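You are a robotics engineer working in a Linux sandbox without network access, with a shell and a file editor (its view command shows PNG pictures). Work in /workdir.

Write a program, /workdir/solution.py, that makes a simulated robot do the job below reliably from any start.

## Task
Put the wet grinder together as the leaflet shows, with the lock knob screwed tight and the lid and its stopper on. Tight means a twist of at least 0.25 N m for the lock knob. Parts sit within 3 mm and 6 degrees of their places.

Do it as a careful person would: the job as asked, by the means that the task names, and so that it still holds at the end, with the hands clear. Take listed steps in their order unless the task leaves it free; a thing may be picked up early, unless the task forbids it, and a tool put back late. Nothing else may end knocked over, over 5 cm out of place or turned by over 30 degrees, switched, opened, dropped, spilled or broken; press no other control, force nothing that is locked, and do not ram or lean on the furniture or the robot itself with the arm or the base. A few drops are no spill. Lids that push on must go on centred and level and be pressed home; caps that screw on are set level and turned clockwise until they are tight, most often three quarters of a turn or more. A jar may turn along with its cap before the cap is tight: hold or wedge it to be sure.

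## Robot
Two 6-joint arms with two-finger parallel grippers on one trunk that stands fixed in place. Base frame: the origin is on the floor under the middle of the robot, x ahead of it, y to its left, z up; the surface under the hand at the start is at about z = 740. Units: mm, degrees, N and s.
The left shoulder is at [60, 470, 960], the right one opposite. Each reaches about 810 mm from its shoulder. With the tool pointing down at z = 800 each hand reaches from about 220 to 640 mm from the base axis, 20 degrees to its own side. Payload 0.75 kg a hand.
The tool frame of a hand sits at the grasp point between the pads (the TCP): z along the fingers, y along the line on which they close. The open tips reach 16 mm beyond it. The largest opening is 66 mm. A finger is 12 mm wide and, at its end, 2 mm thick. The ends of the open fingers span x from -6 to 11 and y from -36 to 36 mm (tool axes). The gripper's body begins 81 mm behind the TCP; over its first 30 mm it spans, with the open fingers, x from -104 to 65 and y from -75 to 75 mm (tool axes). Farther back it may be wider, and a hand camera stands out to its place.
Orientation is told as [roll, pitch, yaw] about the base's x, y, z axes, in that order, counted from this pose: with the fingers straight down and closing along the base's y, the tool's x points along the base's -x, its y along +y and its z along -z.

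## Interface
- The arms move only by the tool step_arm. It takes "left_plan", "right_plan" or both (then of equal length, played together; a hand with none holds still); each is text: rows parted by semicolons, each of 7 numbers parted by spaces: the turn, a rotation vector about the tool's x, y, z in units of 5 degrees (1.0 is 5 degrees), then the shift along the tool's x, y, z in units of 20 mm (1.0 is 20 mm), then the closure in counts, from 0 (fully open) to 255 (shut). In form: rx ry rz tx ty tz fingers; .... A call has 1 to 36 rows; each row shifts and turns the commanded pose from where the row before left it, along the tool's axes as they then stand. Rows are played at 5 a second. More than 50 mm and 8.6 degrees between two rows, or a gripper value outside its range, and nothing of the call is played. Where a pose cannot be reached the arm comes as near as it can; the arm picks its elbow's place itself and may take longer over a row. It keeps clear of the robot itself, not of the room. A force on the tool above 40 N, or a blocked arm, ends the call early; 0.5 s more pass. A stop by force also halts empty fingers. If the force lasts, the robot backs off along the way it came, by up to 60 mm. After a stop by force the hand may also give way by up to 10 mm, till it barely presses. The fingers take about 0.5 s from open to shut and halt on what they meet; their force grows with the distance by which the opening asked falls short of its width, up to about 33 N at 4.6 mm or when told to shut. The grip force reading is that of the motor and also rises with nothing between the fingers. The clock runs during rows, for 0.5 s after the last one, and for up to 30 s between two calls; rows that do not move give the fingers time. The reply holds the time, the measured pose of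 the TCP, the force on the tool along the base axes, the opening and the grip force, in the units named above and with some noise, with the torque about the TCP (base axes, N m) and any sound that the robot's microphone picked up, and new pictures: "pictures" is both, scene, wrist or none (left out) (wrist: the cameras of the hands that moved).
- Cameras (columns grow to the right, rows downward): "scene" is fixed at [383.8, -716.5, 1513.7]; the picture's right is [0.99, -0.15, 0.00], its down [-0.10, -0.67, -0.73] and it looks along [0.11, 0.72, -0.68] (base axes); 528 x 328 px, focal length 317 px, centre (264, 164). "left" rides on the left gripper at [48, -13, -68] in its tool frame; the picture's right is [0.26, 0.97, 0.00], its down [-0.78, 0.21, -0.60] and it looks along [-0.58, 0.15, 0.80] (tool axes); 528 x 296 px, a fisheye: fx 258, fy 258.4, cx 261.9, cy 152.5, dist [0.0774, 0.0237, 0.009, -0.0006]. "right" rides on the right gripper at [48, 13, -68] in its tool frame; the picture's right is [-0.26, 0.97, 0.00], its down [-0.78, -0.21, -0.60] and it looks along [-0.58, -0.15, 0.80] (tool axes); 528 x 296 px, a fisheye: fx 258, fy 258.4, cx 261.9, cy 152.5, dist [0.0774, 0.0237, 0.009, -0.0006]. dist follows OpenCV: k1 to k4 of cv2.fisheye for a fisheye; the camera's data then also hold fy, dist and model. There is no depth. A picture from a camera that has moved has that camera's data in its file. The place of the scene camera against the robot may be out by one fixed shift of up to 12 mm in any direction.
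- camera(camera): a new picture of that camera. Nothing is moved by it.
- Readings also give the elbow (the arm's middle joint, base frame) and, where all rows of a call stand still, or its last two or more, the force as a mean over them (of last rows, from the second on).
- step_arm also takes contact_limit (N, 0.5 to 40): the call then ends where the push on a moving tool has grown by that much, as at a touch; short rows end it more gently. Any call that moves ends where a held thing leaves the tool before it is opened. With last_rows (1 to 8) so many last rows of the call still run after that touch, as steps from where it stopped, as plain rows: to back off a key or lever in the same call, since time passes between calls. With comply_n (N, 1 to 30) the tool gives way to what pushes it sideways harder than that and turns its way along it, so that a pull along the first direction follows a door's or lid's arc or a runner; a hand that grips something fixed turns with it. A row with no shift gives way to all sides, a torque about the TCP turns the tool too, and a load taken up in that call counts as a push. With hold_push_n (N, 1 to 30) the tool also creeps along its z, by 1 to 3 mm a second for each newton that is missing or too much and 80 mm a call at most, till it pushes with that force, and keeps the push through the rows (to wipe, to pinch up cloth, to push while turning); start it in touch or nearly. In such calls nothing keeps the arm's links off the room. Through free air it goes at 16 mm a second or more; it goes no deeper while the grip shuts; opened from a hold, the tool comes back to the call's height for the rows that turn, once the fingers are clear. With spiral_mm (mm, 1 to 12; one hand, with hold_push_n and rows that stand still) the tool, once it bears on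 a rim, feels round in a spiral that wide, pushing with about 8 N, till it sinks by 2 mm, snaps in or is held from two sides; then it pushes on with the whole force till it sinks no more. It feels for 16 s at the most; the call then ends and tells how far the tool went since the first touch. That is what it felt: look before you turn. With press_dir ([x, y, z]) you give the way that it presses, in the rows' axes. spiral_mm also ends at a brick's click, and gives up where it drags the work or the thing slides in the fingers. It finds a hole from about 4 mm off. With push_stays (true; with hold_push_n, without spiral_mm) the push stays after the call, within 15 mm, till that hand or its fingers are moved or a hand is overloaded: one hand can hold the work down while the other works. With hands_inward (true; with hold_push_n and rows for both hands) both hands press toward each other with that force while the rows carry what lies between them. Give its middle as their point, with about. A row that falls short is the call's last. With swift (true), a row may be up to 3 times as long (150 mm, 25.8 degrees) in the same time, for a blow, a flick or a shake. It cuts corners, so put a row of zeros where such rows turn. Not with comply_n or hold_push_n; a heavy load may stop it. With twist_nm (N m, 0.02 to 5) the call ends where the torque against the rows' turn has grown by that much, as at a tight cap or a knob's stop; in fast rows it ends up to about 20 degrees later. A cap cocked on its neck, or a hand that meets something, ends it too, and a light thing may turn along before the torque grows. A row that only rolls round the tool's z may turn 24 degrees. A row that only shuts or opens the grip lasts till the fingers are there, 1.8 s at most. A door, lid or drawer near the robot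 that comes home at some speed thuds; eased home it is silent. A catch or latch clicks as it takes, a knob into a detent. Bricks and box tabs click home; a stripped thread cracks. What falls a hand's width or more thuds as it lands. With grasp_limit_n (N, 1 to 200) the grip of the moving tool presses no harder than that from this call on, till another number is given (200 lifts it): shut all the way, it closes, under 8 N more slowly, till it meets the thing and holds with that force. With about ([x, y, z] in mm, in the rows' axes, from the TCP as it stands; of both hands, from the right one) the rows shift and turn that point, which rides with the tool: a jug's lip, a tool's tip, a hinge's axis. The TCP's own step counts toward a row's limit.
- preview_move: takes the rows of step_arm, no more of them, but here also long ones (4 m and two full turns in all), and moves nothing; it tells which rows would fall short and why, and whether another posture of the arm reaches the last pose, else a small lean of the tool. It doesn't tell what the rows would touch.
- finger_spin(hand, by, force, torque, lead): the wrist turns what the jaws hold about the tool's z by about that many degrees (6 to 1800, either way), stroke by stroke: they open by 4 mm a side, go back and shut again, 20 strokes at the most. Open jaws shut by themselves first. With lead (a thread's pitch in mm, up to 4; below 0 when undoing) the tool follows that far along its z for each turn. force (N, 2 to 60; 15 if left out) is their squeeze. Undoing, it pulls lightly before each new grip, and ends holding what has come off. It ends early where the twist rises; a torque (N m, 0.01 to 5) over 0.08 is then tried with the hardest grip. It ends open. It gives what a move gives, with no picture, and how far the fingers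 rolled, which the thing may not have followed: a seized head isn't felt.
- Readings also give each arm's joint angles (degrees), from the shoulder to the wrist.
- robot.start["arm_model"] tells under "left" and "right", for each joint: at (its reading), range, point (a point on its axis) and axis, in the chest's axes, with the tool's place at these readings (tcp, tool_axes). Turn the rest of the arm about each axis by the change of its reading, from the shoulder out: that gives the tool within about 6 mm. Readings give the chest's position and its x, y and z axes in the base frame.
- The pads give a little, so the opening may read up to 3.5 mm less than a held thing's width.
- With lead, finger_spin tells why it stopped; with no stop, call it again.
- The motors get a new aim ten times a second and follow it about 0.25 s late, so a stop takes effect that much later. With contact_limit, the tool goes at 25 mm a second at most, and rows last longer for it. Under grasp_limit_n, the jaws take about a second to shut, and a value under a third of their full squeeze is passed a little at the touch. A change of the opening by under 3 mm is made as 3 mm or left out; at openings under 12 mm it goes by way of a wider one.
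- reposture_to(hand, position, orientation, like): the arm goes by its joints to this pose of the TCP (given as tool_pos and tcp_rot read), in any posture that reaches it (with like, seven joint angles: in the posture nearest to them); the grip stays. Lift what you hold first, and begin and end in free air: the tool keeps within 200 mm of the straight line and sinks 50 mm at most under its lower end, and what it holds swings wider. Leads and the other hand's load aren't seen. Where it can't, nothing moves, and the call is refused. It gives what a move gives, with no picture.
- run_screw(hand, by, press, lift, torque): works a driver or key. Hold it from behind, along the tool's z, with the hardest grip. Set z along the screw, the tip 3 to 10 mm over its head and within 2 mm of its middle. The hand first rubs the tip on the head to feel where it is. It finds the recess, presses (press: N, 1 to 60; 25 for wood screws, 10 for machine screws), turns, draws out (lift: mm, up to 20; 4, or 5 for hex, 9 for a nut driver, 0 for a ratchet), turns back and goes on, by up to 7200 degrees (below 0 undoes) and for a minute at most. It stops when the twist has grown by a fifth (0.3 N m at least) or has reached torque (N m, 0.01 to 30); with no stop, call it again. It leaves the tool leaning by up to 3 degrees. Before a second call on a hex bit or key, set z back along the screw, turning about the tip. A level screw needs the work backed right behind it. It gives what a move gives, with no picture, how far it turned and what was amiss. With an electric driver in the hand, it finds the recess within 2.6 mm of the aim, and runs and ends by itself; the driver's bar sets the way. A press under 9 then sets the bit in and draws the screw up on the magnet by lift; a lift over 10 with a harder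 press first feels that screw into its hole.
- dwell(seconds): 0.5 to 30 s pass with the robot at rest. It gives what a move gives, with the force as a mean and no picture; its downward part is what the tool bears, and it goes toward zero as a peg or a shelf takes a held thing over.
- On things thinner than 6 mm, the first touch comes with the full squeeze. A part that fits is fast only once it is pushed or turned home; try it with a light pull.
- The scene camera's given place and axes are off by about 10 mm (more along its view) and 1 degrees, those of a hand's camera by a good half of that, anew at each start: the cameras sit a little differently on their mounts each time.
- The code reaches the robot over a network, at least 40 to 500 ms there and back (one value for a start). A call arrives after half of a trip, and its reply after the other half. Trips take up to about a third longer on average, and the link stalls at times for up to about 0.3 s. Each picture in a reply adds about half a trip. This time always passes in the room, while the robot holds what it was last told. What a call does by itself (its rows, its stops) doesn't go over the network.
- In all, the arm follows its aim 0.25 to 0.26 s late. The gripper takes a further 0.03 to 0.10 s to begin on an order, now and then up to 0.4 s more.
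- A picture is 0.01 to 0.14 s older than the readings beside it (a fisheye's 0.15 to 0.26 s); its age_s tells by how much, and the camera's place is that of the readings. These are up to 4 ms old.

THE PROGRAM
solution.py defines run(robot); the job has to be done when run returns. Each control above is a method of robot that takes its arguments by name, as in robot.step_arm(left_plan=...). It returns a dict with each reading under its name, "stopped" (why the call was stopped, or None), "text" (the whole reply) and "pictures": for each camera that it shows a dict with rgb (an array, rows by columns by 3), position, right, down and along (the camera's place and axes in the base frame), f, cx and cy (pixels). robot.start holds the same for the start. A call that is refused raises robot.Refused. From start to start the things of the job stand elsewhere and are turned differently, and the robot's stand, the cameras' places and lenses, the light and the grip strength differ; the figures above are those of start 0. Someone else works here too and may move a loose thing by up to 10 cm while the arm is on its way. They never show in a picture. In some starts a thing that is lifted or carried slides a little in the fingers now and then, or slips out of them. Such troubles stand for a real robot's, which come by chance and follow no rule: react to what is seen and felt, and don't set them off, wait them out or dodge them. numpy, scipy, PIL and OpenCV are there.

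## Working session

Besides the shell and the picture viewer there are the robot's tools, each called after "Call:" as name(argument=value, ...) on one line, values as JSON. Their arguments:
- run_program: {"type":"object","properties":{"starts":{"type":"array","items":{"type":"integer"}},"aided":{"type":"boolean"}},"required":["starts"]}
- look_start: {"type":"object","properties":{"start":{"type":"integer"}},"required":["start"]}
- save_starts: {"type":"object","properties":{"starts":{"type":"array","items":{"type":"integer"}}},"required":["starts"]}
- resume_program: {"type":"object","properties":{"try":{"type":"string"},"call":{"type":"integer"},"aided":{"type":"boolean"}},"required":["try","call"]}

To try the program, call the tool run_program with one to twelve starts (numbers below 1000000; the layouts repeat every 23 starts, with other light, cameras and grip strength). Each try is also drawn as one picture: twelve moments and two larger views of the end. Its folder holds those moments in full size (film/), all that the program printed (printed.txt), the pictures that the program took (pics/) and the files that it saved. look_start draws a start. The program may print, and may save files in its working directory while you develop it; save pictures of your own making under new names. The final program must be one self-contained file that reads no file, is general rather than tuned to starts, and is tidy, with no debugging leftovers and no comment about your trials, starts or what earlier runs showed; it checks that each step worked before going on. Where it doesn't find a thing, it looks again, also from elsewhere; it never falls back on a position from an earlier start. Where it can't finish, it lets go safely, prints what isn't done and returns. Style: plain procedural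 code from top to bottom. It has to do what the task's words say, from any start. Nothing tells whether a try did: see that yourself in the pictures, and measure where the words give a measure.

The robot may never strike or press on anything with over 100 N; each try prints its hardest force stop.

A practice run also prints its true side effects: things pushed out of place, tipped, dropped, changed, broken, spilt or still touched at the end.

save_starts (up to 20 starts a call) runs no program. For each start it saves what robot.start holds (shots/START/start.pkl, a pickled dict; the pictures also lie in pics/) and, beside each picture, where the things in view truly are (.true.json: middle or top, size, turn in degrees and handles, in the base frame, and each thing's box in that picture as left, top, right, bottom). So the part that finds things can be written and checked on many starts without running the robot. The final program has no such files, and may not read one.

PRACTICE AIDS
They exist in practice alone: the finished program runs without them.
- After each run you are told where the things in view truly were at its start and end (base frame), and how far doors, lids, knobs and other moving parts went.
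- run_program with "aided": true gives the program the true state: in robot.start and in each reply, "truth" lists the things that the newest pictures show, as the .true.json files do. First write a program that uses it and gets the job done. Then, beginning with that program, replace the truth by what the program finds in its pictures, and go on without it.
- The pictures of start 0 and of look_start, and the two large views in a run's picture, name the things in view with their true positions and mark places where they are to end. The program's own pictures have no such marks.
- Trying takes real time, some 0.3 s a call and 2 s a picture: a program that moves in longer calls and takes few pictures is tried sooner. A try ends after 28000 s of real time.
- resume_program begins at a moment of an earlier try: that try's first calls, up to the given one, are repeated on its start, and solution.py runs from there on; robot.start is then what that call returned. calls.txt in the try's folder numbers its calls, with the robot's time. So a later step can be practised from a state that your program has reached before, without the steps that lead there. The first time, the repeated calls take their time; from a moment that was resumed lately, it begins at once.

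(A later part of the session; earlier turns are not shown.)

```bash
cd /workdir && ls -la . src tmp runs | head -100 && cat build.sh && wc -l src/*.py dv.py
```

```text
.:
total 108
drwxr-xr-x  8 agent agent  4096 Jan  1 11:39 .
drwxr-xr-x 22 root  root   4096 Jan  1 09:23 ..
-rwxr-xr-x  1 agent agent   169 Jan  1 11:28 build.sh
-rw-r--r--  1 agent agent  1960 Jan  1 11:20 cal.py
-rw-r--r--  1 agent agent  4078 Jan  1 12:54 dv.py
-rw-r--r--  1 agent agent  2556 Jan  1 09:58 errfit.py
-rw-r--r--  1 agent agent  1142 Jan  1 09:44 geo.py
-rw-r--r--  1 agent agent  4037 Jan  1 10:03 kba.py
-rw-r--r--  1 agent agent  4737 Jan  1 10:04 lib0.py
drwxr-xr-x  2 agent agent  4096 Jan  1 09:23 pics
drwxr-xr-x 24 agent agent  4096 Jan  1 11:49 runs
-rw-r--r--  1 agent agent  5284 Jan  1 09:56 sfm.py
drwxr-xr-x 34 agent agent  4096 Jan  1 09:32 shots
-rw-r--r--  1 agent agent 26069 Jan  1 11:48 solution.py
drwxr-xr-x  2 agent agent  4096 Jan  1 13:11 src
drwxr-xr-x  3 agent agent  4096 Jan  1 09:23 start0
-rw-r--r--  1 agent agent   591 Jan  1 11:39 t_cal.py
drwxr-xr-x  2 agent agent  4096 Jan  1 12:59 tmp
-rw-r--r--  1 agent agent  1666 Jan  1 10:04 tools.py

runs:
total 96
drwxr-xr-x 24 agent agent 4096 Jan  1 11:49 .
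drwxr-xr-x  8 agent agent 4096 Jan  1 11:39 ..
drwxr-xr-x  3 agent agent 4096 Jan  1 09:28 002_start1
drwxr-xr-x  4 agent agent 4096 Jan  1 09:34 004_start0
drwxr-xr-x  4 agent agent 4096 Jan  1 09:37 005_start0
drwxr-xr-x  4 agent agent 4096 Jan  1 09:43 006_start0
drwxr-xr-x  4 agent agent 4096 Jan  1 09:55 007_start0
drwxr-xr-x  4 agent agent 4096 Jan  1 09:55 007_start23
drwxr-xr-x  4 agent agent 4096 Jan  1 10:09 008_start0
drwxr-xr-x  4 agent agent 4096 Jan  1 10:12 009_start0
drwxr-xr-x  4 agent agent 4096 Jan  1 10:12 009_start1
drwxr-xr-x  4 agent agent 4096 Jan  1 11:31 010_start0
drwxr-xr-x  4 agent agent 4096 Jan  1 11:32 010_start1
drwxr-xr-x  4 agent agent 4096 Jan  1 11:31 010_start14
drwxr-xr-x  4 agent agent 4096 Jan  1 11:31 010_start15
drwxr-xr-x  4 agent agent 4096 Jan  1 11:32 010_start2
drwxr-xr-x  4 agent agent 4096 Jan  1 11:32 010_start21
drwxr-xr-x  4 agent agent 4096 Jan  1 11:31 010_start23
drwxr-xr-x  4 agent agent 4096 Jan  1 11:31 010_start3
drwxr-xr-x  4 agent agent 4096 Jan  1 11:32 010_start4
drwxr-xr-x  4 agent agent 4096 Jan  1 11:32 010_start5
drwxr-xr-x  4 agent agent 4096 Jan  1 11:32 010_start6
drwxr-xr-x  4 agent agent 4096 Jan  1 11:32 010_start8
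drwxr-xr-x  4 agent agent 4096 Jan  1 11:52 011_start0

src:
total 84
drwxr-xr-x 2 agent agent  4096 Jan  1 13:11 .
drwxr-xr-x 8 agent agent  4096 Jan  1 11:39 ..
-rw-r--r-- 1 agent agent  5696 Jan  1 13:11 10_kinematics.py
-rw-r--r-- 1 agent agent  6909 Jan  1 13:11 20_motion.py
-rw-r--r-- 1 agent agent 10924 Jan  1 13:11 25_shapes.py
-rw-r--r-- 1 agent agent  3016 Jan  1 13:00 30_camera.py
-rw-r--r-- 1 agent agent  7818 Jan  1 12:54 35_calibration.py
-rw-r--r-- 1 agent agent  9289 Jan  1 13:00 40_fitting.py
-rw-r--r-- 1 agent agent  7858 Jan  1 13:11 45_finding.py
-rw-r--r-- 1 agent agent  9452 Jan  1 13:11 50_planning.py
-rw-r--r-- 1 agent agent   715 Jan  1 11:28 dev.py

tmp:
total 16976
drwxr-xr-x 2 agent agent    4096 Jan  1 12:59 .
drwxr-xr-x 8 agent agent    4096 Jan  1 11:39 ..
-rw-r--r-- 1 agent agent    2380 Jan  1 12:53 P0.pkl
-rw-r--r-- 1 agent agent   60962 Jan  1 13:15 _all.py
-rw-r--r-- 1 agent agent  987258 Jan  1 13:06 a.png
-rw-r--r-- 1 agent agent 5305662 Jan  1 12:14 b.png
-rw-r--r-- 1 agent agent 2954124 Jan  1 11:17 c.png
-rw-r--r-- 1 agent agent     485 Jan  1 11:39 cal_0.pkl
-rw-r--r-- 1 agent agent     485 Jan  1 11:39 cal_1.pkl
-rw-r--r-- 1 agent agent     485 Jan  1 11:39 cal_14.pkl
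-rw-r--r-- 1 agent agent     485 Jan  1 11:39 cal_15.pkl
-rw-r--r-- 1 agent agent     485 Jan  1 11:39 cal_2.pkl
-rw-r--r-- 1 agent agent     485 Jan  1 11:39 cal_21.pkl
-rw-r--r-- 1 agent agent     485 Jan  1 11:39 cal_23.pkl
-rw-r--r-- 1 agent agent     485 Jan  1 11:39 cal_3.pkl
-rw-r--r-- 1 agent agent     485 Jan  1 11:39 cal_4.pkl
-rw-r--r-- 1 agent agent     485 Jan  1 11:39 cal_5.pkl
-rw-r--r-- 1 agent agent     485 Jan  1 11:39 cal_6.pkl
-rw-r--r-- 1 agent agent     485 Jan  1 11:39 cal_8.pkl
-rw-r--r-- 1 agent agent   55830 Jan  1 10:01 kba_007_start0.pkl
-rw-r--r-- 1 agent agent   68247 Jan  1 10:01 kba_007_start23.pkl
-rw-r--r-- 1 agent agent    2690 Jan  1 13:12 poses_0.pkl
-rw-r--r-- 1 agent agent    2690 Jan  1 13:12 poses_1.pkl
-rw-r--r-- 1 agent agent    2690 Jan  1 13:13 poses_14.pkl
-rw-r--r-- 1 agent agent    2690 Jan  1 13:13 poses_15.pkl
-rw-r--r-- 1 agent agent    2690 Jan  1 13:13 poses_2.pkl
-rw-r--r-- 1 agent agent    2690 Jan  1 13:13 poses_21.pkl
-rw-r--r-- 1 agent agent    2690 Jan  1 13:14 poses_23.pkl
-rw-r--r-- 1 agent agent    2690 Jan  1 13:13 poses_3.pkl
-rw-r--r-- 1 agent agent    2690 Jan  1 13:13 poses_4.pkl
-rw-r--r-- 1 agent agent    2690 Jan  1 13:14 poses_5.pkl
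-rw-r--r-- 1 agent agent    2690 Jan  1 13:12 poses_6.pkl
-rw-r--r-- 1 agent agent    2690 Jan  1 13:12 poses_8.pkl
-rw-r--r-- 1 agent agent 3665241 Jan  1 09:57 sfm_007_start0.pkl
-rw-r--r-- 1 agent agent 4158475 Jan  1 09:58 sfm_007_start23.pkl
#!/bin/bash
cd /workdir; cat src/[0-9]*.py src/dev.py ${1:-/tmp/main.py} > solution.py; python3 -c "import ast;ast.parse(open('solution.py').read())"; wc -l solution.py
  181 src/10_kinematics.py
  160 src/20_motion.py
  198 src/25_shapes.py
   64 src/30_camera.py
  140 src/35_calibration.py
  165 src/40_fitting.py
  148 src/45_finding.py
  174 src/50_planning.py
   15 src/dev.py
   84 dv.py
 1329 total
```

```bash
cd /workdir && cat src/10_kinematics.py src/20_motion.py
```

```text
"""Assembles the wet grinder with both arms. Units are mm, degrees and N; poses are 4 x 4 matrices."""
from types import SimpleNamespace

import cv2
import numpy as np
from scipy.spatial import ConvexHull
from scipy.spatial.transform import Rotation

cv2.setNumThreads(1)

LEFT, RIGHT = "left", "right"
HANDS = (LEFT, RIGHT)
TABLE = 740.0
MAT = 748.0
UP = np.array([0.0, 0.0, 1.0])

state = SimpleNamespace(robot=None, arms={}, poses={}, held={}, done=[])


class Trouble(Exception):
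    """A step did not work out."""


# ---------------------------------------------------------------- geometry

def norm(v):
    return np.linalg.norm(v, axis=-1)


def unit(v):
    v = np.asarray(v, float)
    return v / (norm(v)[..., None] + 1e-12)


def wrap(angle, period=360.0):
    return (angle + period / 2) % period - period / 2


def frame(position=(0, 0, 0), rotation=np.eye(3)):
    pose = np.eye(4)
    pose[:3, :3], pose[:3, 3] = rotation, position
    return pose


def shift(x=0.0, y=0.0, z=0.0):
    return frame((x, y, z))


def axis_turn(axis, degrees):
    c, s = np.cos(np.radians(degrees)), np.sin(np.radians(degrees))
    i, j = (axis + 1) % 3, (axis + 2) % 3
    pose = np.eye(4)
    pose[i, i], pose[i, j], pose[j, i], pose[j, j] = c, -s, s, c
    return pose


def rx(degrees):
    return axis_turn(0, degrees)


def ry(degrees):
    return axis_turn(1, degrees)


def rz(degrees):
    return axis_turn(2, degrees)


def twist(v):
    """Pose from a shift (mm) and a rotation vector (degrees)."""
    return frame(v[:3], cv2.Rodrigues(np.radians(np.asarray(v[3:6], float)))[0])


def untwist(pose):
    return np.r_[pose[:3, 3], np.degrees(Rotation.from_matrix(pose[:3, :3]).as_rotvec())]


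def inv(pose):
    return frame(-pose[:3, :3].T @ pose[:3, 3], pose[:3, :3].T)


def apply(pose, points):
    return np.asarray(points, float) @ pose[:3, :3].T + pose[:3, 3]


def blend(a, b, share):
    return a @ twist(untwist(inv(a) @ b) * share)


def heading(v):
    return np.degrees(np.arctan2(v[1], v[0]))


def angle(a, b):
    return np.degrees(np.arccos(np.clip(unit(a) @ unit(b), -1, 1)))


def pointing(position, azimuth, lean, spin=0.0):
    """Tool pose that leans from straight down toward an azimuth; spin 0 has the camera underneath."""
    return frame(position) @ rz(azimuth) @ ry(180 - lean) @ rz(spin)


# ---------------------------------------------------------------- arm model

SHOULDER = {LEFT: np.array([60.0, 470.0, 960.0]), RIGHT: np.array([60.0, -470.0, 960.0])}
SENSE = {LEFT: -1.0, RIGHT: 1.0}
UPPER_ARM, FOREARM, HAND_LENGTH = (59.5, 0.0, 300.0), 300.0, 199.7
LOWEST = np.array([-170.0, -95.0, 19.0, -170.0, -100.0, -171.0])
HIGHEST = np.array([170.0, 67.0, 160.0, 170.0, 122.0, 171.0])


def links(hand, q):
    """Frames of the upper arm, the forearm and the tool at the joint angles q."""
    s = SENSE[hand]
    upper = frame(SHOULDER[hand]) @ rz(s * q[0]) @ ry(q[1])
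    fore = upper @ frame(UPPER_ARM) @ ry(q[2]) @ rz(s * q[3])
    tool = fore @ shift(z=FOREARM) @ ry(q[4]) @ rz(s * q[5]) @ shift(z=HAND_LENGTH)
    return upper, fore, tool


def forward(hand, q):
    return links(hand, q)[2]


def inverse(hand, pose, flip=False):
    """Elbow-up joint angles for a tool pose or an array of them; out of reach the arm is stretched toward it."""
    s = SENSE[hand]
    x, y, z = np.moveaxis(pose[..., :3, 3] - pose[..., :3, 2] * HAND_LENGTH - SHOULDER[hand], -1, 0)
    upper, crank = np.hypot(UPPER_ARM[0], UPPER_ARM[2]), np.arctan2(UPPER_ARM[0], UPPER_ARM[2])
    bend = np.arccos(np.clip((x * x + y * y + z * z - upper ** 2 - FOREARM ** 2) / (2 * upper * FOREARM), -1, 1))
    pitch = np.arctan2(np.hypot(x, y), z) - np.arctan2(FOREARM * np.sin(bend), upper + FOREARM * np.cos(bend))
    waist = np.arctan2(y, x)
    cos_w, sin_w, cos_p, sin_p = (f(a)[..., None] for a in (waist, pitch + bend) for f in (np.cos, np.sin))
    ahead = cos_w * pose[..., 0, :3] + sin_w * pose[..., 1, :3]
    mx, my = cos_p * ahead - sin_p * pose[..., 2, :3], cos_w * pose[..., 1, :3] - sin_w * pose[..., 0, :3]
    mz = sin_p * ahead + cos_p * pose[..., 2, :3]
    side = -1 if flip else 1
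    roll, spin = np.arctan2(side * my[..., 2], side * mx[..., 2]), np.arctan2(side * mz[..., 1], -side * mz[..., 0])
    return np.degrees(np.stack([s * waist, pitch - crank, bend + crank, s * roll, side * np.arccos(mz[..., 2].clip(-1, 1)), s * spin], -1))


def slack(q):
    """Degrees left to the nearest joint limit or to the stretched wrist."""
    return np.minimum(np.minimum(q - LOWEST, HIGHEST - q).min(-1), q[..., 4] - 10)


def mounting(hand, errors):
    """Where the arm truly stands. errors: six joint offsets, the camera's and the stand's twist."""
    return frame(SHOULDER[hand]) @ twist(errors[12:18]) @ frame(-SHOULDER[hand])


def true_tool(hand, q):
    arm = state.arms[hand]
    return arm.stand @ forward(hand, q + arm.errors[:6]) @ arm.jaws


def true_camera(hand, q, errors=None):
    errors, given = state.arms[hand].errors if errors is None else errors, state.arms[hand].mount
    seat = frame(given[:3, 3] + errors[6:9], twist(errors[6:12])[:3, :3] @ given[:3, :3])
    return mounting(hand, errors) @ forward(hand, q + errors[:6]) @ seat


def lens(hand):
    """The hand camera's pose in the tool frame."""
    return inv(true_tool(hand, LOWEST)) @ true_camera(hand, LOWEST)


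def joints_for(hand, pose):
    """Joint readings at which the tool truly has this pose."""
    arm = state.arms[hand]
    return inverse(hand, inv(arm.stand) @ pose @ inv(arm.jaws)) - arm.errors[:6]


def tool_pose(hand):
    return true_tool(hand, state.arms[hand].q)


def bearing(hand, position):
    return heading(np.asarray(position)[:2] - SHOULDER[hand][:2])


# ---------------------------------------------------------------- motion

OPEN, SHUT = 0, 255
FULL_OPENING = 66.0
FRICTION = np.array([0.33, 0.7, 0.33, 0.22, 0.3, 0.42])
SAG = np.array([0.0, -0.4, 0.0, 0.0, -0.1, 0.0])


def read_pose(reply, hand):
    turn = Rotation.from_euler("xyz", reply[hand + "_tcp_rot"], degrees=True).as_matrix()
    return frame(reply[hand + "_tool_pos"], turn @ np.diag([-1.0, 1.0, -1.0]))


def picture_pose(picture):
    u, _, v = np.linalg.svd(np.array([picture["right"], picture["down"], picture["along"]], float).T)
    return frame(picture["position"], u @ v)


def take_readings(reply):
    for hand, arm in state.arms.items():
        arm.q = inverse(hand, read_pose(reply, hand), reply[hand + "_joint angles"][5] < 0)
        arm.opening = reply[hand + "_opening"]
        arm.force = np.array(reply[hand + "_ft_force"], float)
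        arm.torque = np.array(reply[hand + "_wrist_torque"], float)
    return reply


def begin(robot):
    state.robot, state.shapes = robot, make_shapes()
    state.arms, state.poses, state.held, state.grips, state.done = {}, {}, {}, {}, []
    for hand in HANDS:
        mount = inv(read_pose(robot.start, hand)) @ picture_pose(robot.start["pictures"][hand])
        state.arms[hand] = SimpleNamespace(errors=np.zeros(18), stand=np.eye(4), jaws=np.eye(4), mount=mount,
                                           grip=OPEN, tint=np.zeros(2))
    take_readings(robot.start)
    for arm in state.arms.values():
        arm.aim, arm.sag = arm.q.copy(), SAG.copy()


def row_text(steps, grips):
    return "; ".join(" ".join("%.5f" % v for v in np.r_[s[3:] / 5, s[:3] / 20]) + " %d" % g
                     for s, g in zip(steps, grips))


def play(paths, **options):
    """Sends the arms' aims along equally long lists of joint angles, one row each."""
    count = len(next(iter(paths.values())))
    for first in range(0, count, 36):
        plans = {}
        for hand, path in paths.items():
            arm = state.arms[hand]
            poses = [forward(hand, q) for q in [arm.aim] + list(path[first:first + 36])]
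            steps = [untwist(inv(a) @ b) for a, b in zip(poses, poses[1:])]
            plans[hand + "_plan"] = row_text(steps, [arm.grip] * len(steps))
            arm.aim = np.array(path[first:first + 36][-1])
        reply = take_readings(state.robot.step_arm(**plans, **options))
        if reply["stopped"]:
            for hand in paths:
                state.arms[hand].aim = state.arms[hand].q.copy()
            break
    return reply


def timed(hand, corners, pace=1.0):
    """Rows along a chain of joint angles, eased in and out, within the limits for one row."""
    dense = [corners[0]]
    for a, b in zip(corners, corners[1:]):
        dense += list(np.linspace(a, b, int(np.abs(b - a).max() / 4) + 2)[1:])
    dense = np.array(dense)
    poses = [forward(hand, q) for q in dense]
    steps = np.array([untwist(inv(a) @ b) for a, b in zip(poses, poses[1:])])
    cost = np.max([norm(steps[:, :3]) / 40, norm(steps[:, 3:]) / 7.5, np.abs(np.diff(dense, axis=0)).max(1) / 8], 0)
    along = np.r_[0, np.cumsum(cost / pace + 1e-6)]
    count = int(np.ceil(along[-1] + 1.2 * min(1.0, along[-1] / 2)))
    speed = np.minimum(1.0, 0.4 * np.minimum(np.arange(count) + 1, count - np.arange(count)) + 0.1)
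    marks = np.cumsum(speed) / speed.sum() * along[-1]
    return list(np.array([np.interp(marks, along, column) for column in dense.T]).T)


def follow(hand, path, **options):
    """Takes the arm along joint angles, aiming ahead of them by what the joints' friction holds back."""
    arm = state.arms[hand]
    lead, aims = np.clip(arm.aim - arm.q - arm.sag, -FRICTION, FRICTION), []
    for before, q in zip([arm.q] + list(path), path):
        lead = np.clip(lead + 5 * (q - before), -FRICTION, FRICTION)
        aims.append(q + arm.sag + lead)
    moved = np.abs(path[-1] - arm.q) > 0.4
    reply = play({hand: timed_again(hand, aims)}, **options)
    if not reply["stopped"] and not options:
        arm.sag += 0.5 * (arm.aim - arm.q - lead - arm.sag) * moved
    return reply


def timed_again(hand, aims):
    """Splits any row that has become too long."""
    rows, last = [], state.arms[hand].aim
    for q in aims:
        step = untwist(inv(forward(hand, last)) @ forward(hand, q))
        count = int(max(norm(step[:3]) / 47, norm(step[3:]) / 8.3)) + 1
        rows += list(np.linspace(last, q, count + 1)[1:])
        last = q
    return rows


def straight(hand, start, goal):
    """Joint angles along the tool's straight way between two poses."""
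    step = untwist(inv(start) @ goal)
    count = int(max(norm(step[:3]) / 12, norm(step[3:]) / 5)) + 2
    return [joints_for(hand, blend(start, goal, share)) for share in np.linspace(0, 1, count)]


def glide(hand, goal, pace=0.5, **options):
    return follow(hand, timed(hand, straight(hand, tool_pose(hand), goal), pace), **options)


def jacobian(hand, q, point):
    """Shift of a point that rides with the tool, and the tool's turn, per degree of each joint."""
    pose = true_tool(hand, q)
    moved = [true_tool(hand, q + step) for step in np.eye(6) * 0.01]
    return 100 * np.array([np.r_[apply(m, point) - apply(pose, point), untwist(m @ inv(pose))[3:]] for m in moved]).T


def settle(hand, goal, point=(0, 0, 0), tolerance=(0.6, 0.6, 1.5), tries=8):
    """Brings a point of the tool to its place, moving as few of the sticking joints as it can."""
    arm = state.arms[hand]
    scale = np.r_[tolerance, 1.2, 1.2, 1.2]
    choices = [np.flatnonzero([n >> j & 1 for j in range(6)]) for n in range(1, 64)]
    for attempt in range(tries + 1):
        pose = tool_pose(hand)
        miss = np.r_[apply(goal, point) - apply(pose, point), untwist(goal @ inv(pose))[3:]] / scale
        if max(norm(miss[:2]), np.abs(miss).max()) < 1 or attempt == tries:
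            return miss * scale
        slopes = jacobian(hand, arm.q, point) / scale[:, None]
        best = None
        for joints in choices:
            change = np.linalg.lstsq(slopes[:, joints], miss, rcond=None)[0]
            cost = np.sum((slopes[:, joints] @ change - miss) ** 2) + np.sum((0.06 * slopes[:, joints]) ** 2)
            if best is None or cost < best[0]:
                best = cost, joints, change
        aim = arm.aim.copy()
        for j, change in zip(*best[1:]):
            sign = np.sign(change)
            ahead = arm.q[j] + arm.sag[j] + change + 0.8 * sign * FRICTION[j]
            aim[j] = sign * max(sign * ahead, sign * aim[j] + 0.6 * abs(change))
        play({hand: timed_again(hand, [aim])})


def hold_still(hand, rows=1, **options):
    return play({hand: [state.arms[hand].aim] * rows}, **options)


def set_grip(hand, closure, **options):
    state.arms[hand].grip = int(closure)
    return hold_still(hand, 3, **options)


def closure_for(opening):
    return int(np.clip(round(255 * (1 - opening / FULL_OPENING)), OPEN, SHUT))
```

```bash
cd /workdir && cat src/25_shapes.py src/30_camera.py
```

```text
# ---------------------------------------------------------------- shapes

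CELL = 0.5


def distance_map(polygon):
    """Signed distances to a polygon on a grid around it."""
    low = polygon.min(0) - 30
    size = ((polygon.max(0) + 30 - low) / CELL).astype(int)
    mask = np.zeros(size[::-1], np.uint8)
    cv2.fillPoly(mask, [((polygon - low) / CELL * 16).round().astype(np.int32)], 1, shift=4)
    outer, inner = (cv2.distanceTransform(m, cv2.DIST_L2, cv2.DIST_MASK_PRECISE) for m in (1 - mask, mask))
    return low, (CELL * (outer - np.maximum(inner - 1, 0))).astype(np.float16)


def look_up(chart, x, y):
    low, image = chart
    u, v = (x - low[0]) / CELL + 0.5, (y - low[1]) / CELL + 0.5
    i, j = u.clip(0, image.shape[1] - 1), v.clip(0, image.shape[0] - 1)
    return image[j.astype(int), i.astype(int)] + 0.8 * CELL * np.hypot(u - i, v - j)


def circle(radii, count=48):
    turns = np.arange(count) * 2 * np.pi / count
    return np.c_[np.cos(turns), np.sin(turns)] * np.reshape(radii, (-1, 1))


def rectangle(x0, x1, y0, y1):
    return np.array([(x0, y0), (x1, y0), (x1, y1), (x0, y1)], float)


def sweep(colour, outline, profile, hollow=False):
    """A body along z: an outline (None for a turned body) widened by each (offset, z) of a profile."""
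    profile = np.array(profile, float)
    ring = circle(0.3) if outline is None else np.array(outline, float)
    sides = unit(np.roll(ring, -1, 0) - ring) @ [[0, -1], [1, 0]]
    mitre = (sides + np.roll(sides, 1, 0)) / (1 + (sides * np.roll(sides, 1, 0)).sum(1))[:, None]
    offsets = profile[:, 0] - 0.3 if outline is None else profile[:, 0]
    corners = np.array([np.c_[ring + max(offset, -0.2 if offset < -90 else offset) * mitre, np.full(len(ring), z)]
                        for offset, z in zip(offsets, profile[:, 1])])
    slopes = unit(np.roll(profile, -1, 0) - profile) @ [[0, -1], [1, 0]]
    faces = np.array([np.c_[outward * sides, np.full(len(ring), upward)] for outward, upward in slopes])
    real = (profile[:, 0] > -90)
    edges = np.r_[np.concatenate([corners, np.roll(corners, -1, 1), faces, np.roll(faces, 1, 0)], -1)[real],
                  np.concatenate([corners, np.roll(corners, -1, 0), faces, np.roll(faces, 1, 1)], -1)[real & np.roll(real, -1)]]
    edges = edges.reshape(-1, 4, 3)
    if hollow:
        edges[:, 2:] *= np.where(np.abs(edges[:, 2:, 2:]) > 0.5, 1, -1)
    return SimpleNamespace(colour=colour, edges=edges, hollow=hollow, planes=None, profile=distance_map(profile),
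                           outline=None if outline is None else distance_map(ring))


def turned(colour, *profile):
    """A turned body from its (radius, z) corners, going outward, up and back."""
    ends = [] if profile[0][0] != 0 else [(-99, profile[-1][1]), (-99, profile[0][1])]
    return sweep(colour, None, [p for p in profile if p[0] != 0] + ends)


def prism(colour, outline, z0, z1, hollow=False):
    return sweep(colour, outline, [(0, z0), (0, z1), (-99, z1), (-99, z0)], hollow)


def block_corners(sections):
    return np.array([[(x, y, z) for x, y in rectangle(x0, x1, y0, y1)] for z, x0, x1, y0, y1 in sections])


def block(sections, spacing, pose=np.eye(4)):
    """A convex body from its cross-sections (z, x0, x1, y0, y1)."""
    rings = apply(pose, block_corners(sections))
    planes = np.unique(ConvexHull(rings.reshape(-1, 3)).equations.round(5), axis=0)
    lines = [line for a, b in zip(rings, rings[1:]) for line in zip(a, b)]
    for a, b in zip(rings, rings[1:]):
        for ring in np.linspace(a, b, int(abs(a[0, 2] - b[0, 2]) / spacing) + 2):
            lines += zip(ring, np.roll(ring, -1, 0))
    edges = []
    for a, b in lines:
        heights = planes[:, :3] @ (a + b) / 2 + planes[:, 3]
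        touching = planes[heights > heights.max() - 0.01, :3]
        edges.append((a, b, touching[0], touching[-1]))
    return SimpleNamespace(colour="any", edges=edges, hollow=False, planes=planes)


def local_distance(shape, points):
    x, y, z = apply(shape.laid, points).T
    result = np.full(len(x), 999.0)
    for body in shape.bodies:
        if body.planes is not None:
            away = (points @ body.planes[:, :3].T + body.planes[:, 3]).max(1)
        else:
            away = look_up(body.profile, np.hypot(x, y) if body.outline is None else look_up(body.outline, x, y), z)
        result = np.maximum(result, -away) if body.hollow else np.minimum(result, away)
    return result


def make_shape(bodies, spacing, laid=np.eye(4)):
    """Joins bodies and lists points along their edges, each with its tangent and its two faces' normals."""
    rows, colours = [], []
    for body in bodies:
        for a, b, n, m in body.edges:
            count = int(norm(b - a) / spacing) + 1
            rows += [(a + (b - a) * (k + 0.5) / count, (b - a) / count, n, m) for k in range(count)]
            colours += [body.colour] * count
    rows = np.array(rows) @ laid[:3, :3]
    rows[:, 0] += inv(laid)[:3, 3]
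    shape = SimpleNamespace(bodies=bodies, laid=laid)
    outside = local_distance(shape, rows[:, 0] + 1.2 * unit(rows[:, 2] + rows[:, 3])) > 0.1
    shape.points, shape.steps, shape.normals = rows[outside, 0], rows[outside, 1], rows[outside, 2:]
    shape.colours = np.array(colours)[outside]
    shape.sharp = (shape.normals[:, 0] * shape.normals[:, 1]).sum(1) < 0.75
    shape.middle = (shape.points.min(0) + shape.points.max(0)) / 2
    shape.radius = norm(shape.points - shape.middle).max()
    farthest_first = shape.points[np.argsort(-norm(shape.points - shape.middle))]
    shape.skin = farthest_first[np.unique((farthest_first / (1.8 * spacing)).round(), axis=0, return_index=True)[1]]
    return shape


FINGER = ((16, -2, 8.5, 0, 1.5), (-45, -19, 24, 0, 24), (-75, -28, 24, 0, 28))
FINGER_OUTLINE = ((16, -1.7, 8.4, 0, 0.1), (-36, -11.8, 20.7, -0.3, 17.8))
PALM = (((-75, -30, 8, -77, 77), (-97, -30, 8, -77, 77)), ((-97, -40, 25, -40, 40), (-215, -40, 40, -40, 40)),
        ((-95, -120, -30, -30, 30), (-137, -120, -30, -30, 30)), ((-62, 30, 66, -32, 32), (-100, 8, 66, -32, 32)))


def make_shapes():
    """The robot's hand and the grinder's parts. A part's origin is under its middle; a roller's is its stone's middle."""
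    turns = np.arange(48) * np.pi / 24
    squircle = circle(100 / (np.abs(np.cos(turns)) ** 5 + np.abs(np.sin(turns)) ** 5) ** 0.2)
    channel = np.array([(16.3, -16.3), (16.3, -14.2), (31.5, -14.2), (31.5, -8.2), (27.5, -8.2), (27.5, -12.1), (16.3, -12.1),
                        (16.3, 12.1), (27.5, 12.1), (27.5, 8.2), (31.5, 8.2), (31.5, 14.2), (16.3, 14.2)])
    quarters = [rz(-90 * k)[:2, :2] for k in range(4)]
    lips = [prism("cream", rectangle(27.5, 31.5, *ys) @ turn, 0, 58.7) for turn in quarters for ys in ((-12, -6), (6, 12))]
    blade = [(7.6, 22), (16, 22), (16, 0), (72, 0), (78, 6), (78, 68), (72, 74), (7.6, 74)]
    shapes = {
        "finger": make_shape([block(FINGER, 6)], 4),
        "jaws": make_shape([block(FINGER_OUTLINE, 99, pose) for pose in finger_poses(np.eye(4), FULL_OPENING)], 1),
        "palm": make_shape([block(sections, 16) for sections in PALM], 10),
        "forearm": make_shape([block(((-30, -45, 45, -45, 45), (FOREARM + 20, -40, 40, -40, 40)), 40)], 25),
        "board": make_shape([prism("mat", rectangle(-135, 135, -165, 165), 0, 8)], 12),
        "mat": make_shape([prism("mat", rectangle(-233, 233, -125, 125), 0, 8)], 12),
        "leaflet": make_shape([block(((0, 0, 300, -210, 210), (260, 149, 151, -210, 210)), 300)], 15),
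        "base": make_shape([sweep("red", squircle, [(21, 8), (23.3, 13), (21.5, 108), (12, 126.5), (2, 130.5), (-99, 130.5), (-99, 8)]),
                            prism("clear", 1.14 * squircle, 0, 9), turned("any", (0, 130), (78, 130), (78, 138), (0, 138))], 8),
        "post": make_shape([turned("any", (0, 138), (7.4, 138), (7.4, 212.5), (3.8, 213), (3.8, 269), (0, 269)),
                            prism("any", rectangle(-6.25, 6.25, -4, 4), 211, 228.3)], 2),
        "drum": make_shape([turned("any", (8.5, 0), (104, 0), (104, 90), (107, 94), (106, 95.5), (102.5, 95.5), (102, 17.3), (94, 17.4),
                                   (13, 17.3), (13, 74.5), (8.5, 74.5))], 6),
        "holder": make_shape([prism("cream", np.concatenate([channel @ turn for turn in quarters]), 0, 62)] + lips
                             + [prism("any", rectangle(-6.8, 6.8, -4.5, 4.5), 45, 62.01, hollow=True)], 3),
        "roller": make_shape([turned("stone", (0, -25), (31, -25), (33.7, -22), (33.7, 22), (31, 25), (0, 25)),
                              turned("any", (0, 24), (5, 24), (5, 34.5), (8.6, 34.5), (8.6, 41.3), (0, 41.3)),
                              turned("cream", (0, -26.5), (11, -26.5), (11, -24), (0, -24))], 3, ry(-90)),
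        "wiper": make_shape([prism("teal", blade, -2.5, 2.5), prism("teal", rectangle(0, 7.6, 22, 74), -8.7, 8.7)], 3, rx(-90)),
        "plate": make_shape([turned("cream", (4.3, 0), (30.8, 0), (30.8, 4), (14, 5.5), (14, 16), (4.3, 16))], 3),
        "ring": make_shape([turned("orange", (4.3, 0), (11.9, 0), (11.9, 12), (4.3, 12))], 2),
        "knob": make_shape([prism("black", circle(18.5 + 1.05 * np.cos(6 * turns) + 0.15 * np.cos(12 * turns)), 9.5, 22.3),
                            turned("black", (4, 0), (10, 0), (10, 11), (4, 11)), turned("black", (0, 21), (17, 21), (17, 24), (0, 24))], 2),
        "lid": make_shape([turned("red", (102, 0), (108, 0), (108, 10), (102, 10)),
                           turned("clear", (0, 5), (102, 5), (103, 50), (90, 60), (23, 70), (0, 70)),
                           turned("red", (19.5, 69.5), (24.2, 69.5), (24.2, 88), (19.5, 88))], 6),
        "stopper": make_shape([turned("red", (0, 0), (18, 0), (19, 11), (24, 11), (24, 13.5), (9, 15), (9, 29), (0, 29))], 3),
    }
    shapes["jaws"].sharp[:] = False
    return shapes


def kind_of(name):
    return name.split()[0]


def shape_of(name):
    return state.shapes[kind_of(name)]


MIRROR = np.diag([1.0, -1.0, 1.0, 1.0])


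def finger_poses(tool, opening):
    return [tool @ side @ shift(y=opening / 2) for side in (np.eye(4), MIRROR)]


def arm_things(hand, q, opening):
    """The forearm, the palm and the two fingers as (shape, pose)."""
    arm = state.arms[hand]
    fore, tool = (arm.stand @ link for link in links(hand, q + arm.errors[:6])[1:])
    tool = tool @ arm.jaws
    return ([(state.shapes["forearm"], fore), (state.shapes["palm"], tool)]
            + [(state.shapes["finger"], pose) for pose in finger_poses(tool, opening)])


def distance(things, points, reach=30.0):
    """Distance from each point to the nearest of the (shape, pose) things; beyond reach it is only a bound."""
    result = np.full(len(points), reach)
    for shape, pose in things:
        near = np.flatnonzero(norm(points - apply(pose, shape.middle)) < shape.radius + reach)
        if len(near):
            result[near] = np.minimum(result[near], local_distance(shape, apply(inv(pose), points[near])))
    return result


# ---------------------------------------------------------------- cameras

def make_view(hand, picture):
    """A hand camera's picture with the joint angles at which it was taken."""
    arm = state.arms[hand]
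    q = inverse(hand, picture_pose(picture) @ inv(arm.mount), arm.q[4] < 0)
    view = SimpleNamespace(hand=hand, q=q, pose=true_camera(hand, q), rgb=picture["rgb"],
                           focal=np.array([picture["f"], picture["fy"]]), dist=np.array(picture["dist"]),
                           centre=np.array([picture["cx"], picture["cy"]]),
                           hands={h: (q if h == hand else a.q, a.opening) for h, a in state.arms.items()},
                           held={h: (name, grasp.copy()) for h, (name, grasp) in state.held.items()})
    view.clear = np.pad(~finger_mask(view, 3)[1:-1, 1:-1], 1).astype(np.float32)
    return view


def project(view, points):
    """Pixels of points given in the base frame."""
    p = (np.asarray(points, float) - view.pose[:3, 3]) @ view.pose[:3, :3]
    r = norm(p[..., :2]) + 1e-9
    t = np.arctan2(r, p[..., 2])
    bent = t * np.polyval(np.r_[view.dist[::-1], 1.0], np.minimum(t * t, 2.0))
    return p[..., :2] * (bent / r)[..., None] * view.focal + view.centre


def camera_rays(view, pixels):
    """Unit rays in the camera's own frame."""
    p = (np.asarray(pixels, float) - view.centre) / view.focal
    r = norm(p) + 1e-9
    t = np.linspace(0, 1.4, 300)
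    t = np.interp(r, t * np.polyval(np.r_[view.dist[::-1], 1.0], t * t), t)
    return np.concatenate([p * (np.sin(t) / r)[..., None], np.cos(t)[..., None]], -1)


def rays(view, pixels):
    return camera_rays(view, pixels) @ view.pose[:3, :3].T


def in_picture(view, pixels, border=2.0):
    height, width = view.rgb.shape[:2]
    return ((pixels >= border) & (pixels <= np.array([width, height]) - 1 - border)).all(-1)


def sample(image, pixels):
    """Interpolated picture values at any array of pixels."""
    flat = np.asarray(pixels, np.float32).reshape(-1, 2)
    padded = np.zeros((len(flat) // 1024 * 1024 + 1024, 2), np.float32)
    padded[:len(flat)] = flat
    values = cv2.remap(image, padded.reshape(-1, 1024, 2), None, cv2.INTER_LINEAR, borderMode=cv2.BORDER_REPLICATE)
    return values.reshape((-1,) + image.shape[2:])[:len(flat)].reshape(np.shape(pixels)[:-1] + image.shape[2:])


def finger_mask(view, margin):
    """True where the camera's own fingers may cover the picture."""
    mask = np.zeros(view.rgb.shape[:2], np.uint8)
    tool = view.pose @ inv(lens(view.hand))
    for pose in finger_poses(tool, view.hands[view.hand][1]):
        corners = apply(pose, block_corners(FINGER))
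        cuts = [np.linspace(a, b, 10) for a, b in zip(corners, corners[1:])]
        cuts = project(view, np.concatenate(cuts))
        for a, b in zip(cuts, cuts[1:]):
            cv2.fillConvexPoly(mask, cv2.convexHull(np.r_[a, b].round().astype(np.int32)), 1)
    return cv2.dilate(mask, cv2.getStructuringElement(cv2.MORPH_ELLIPSE, (2 * margin + 1,) * 2)) > 0
```

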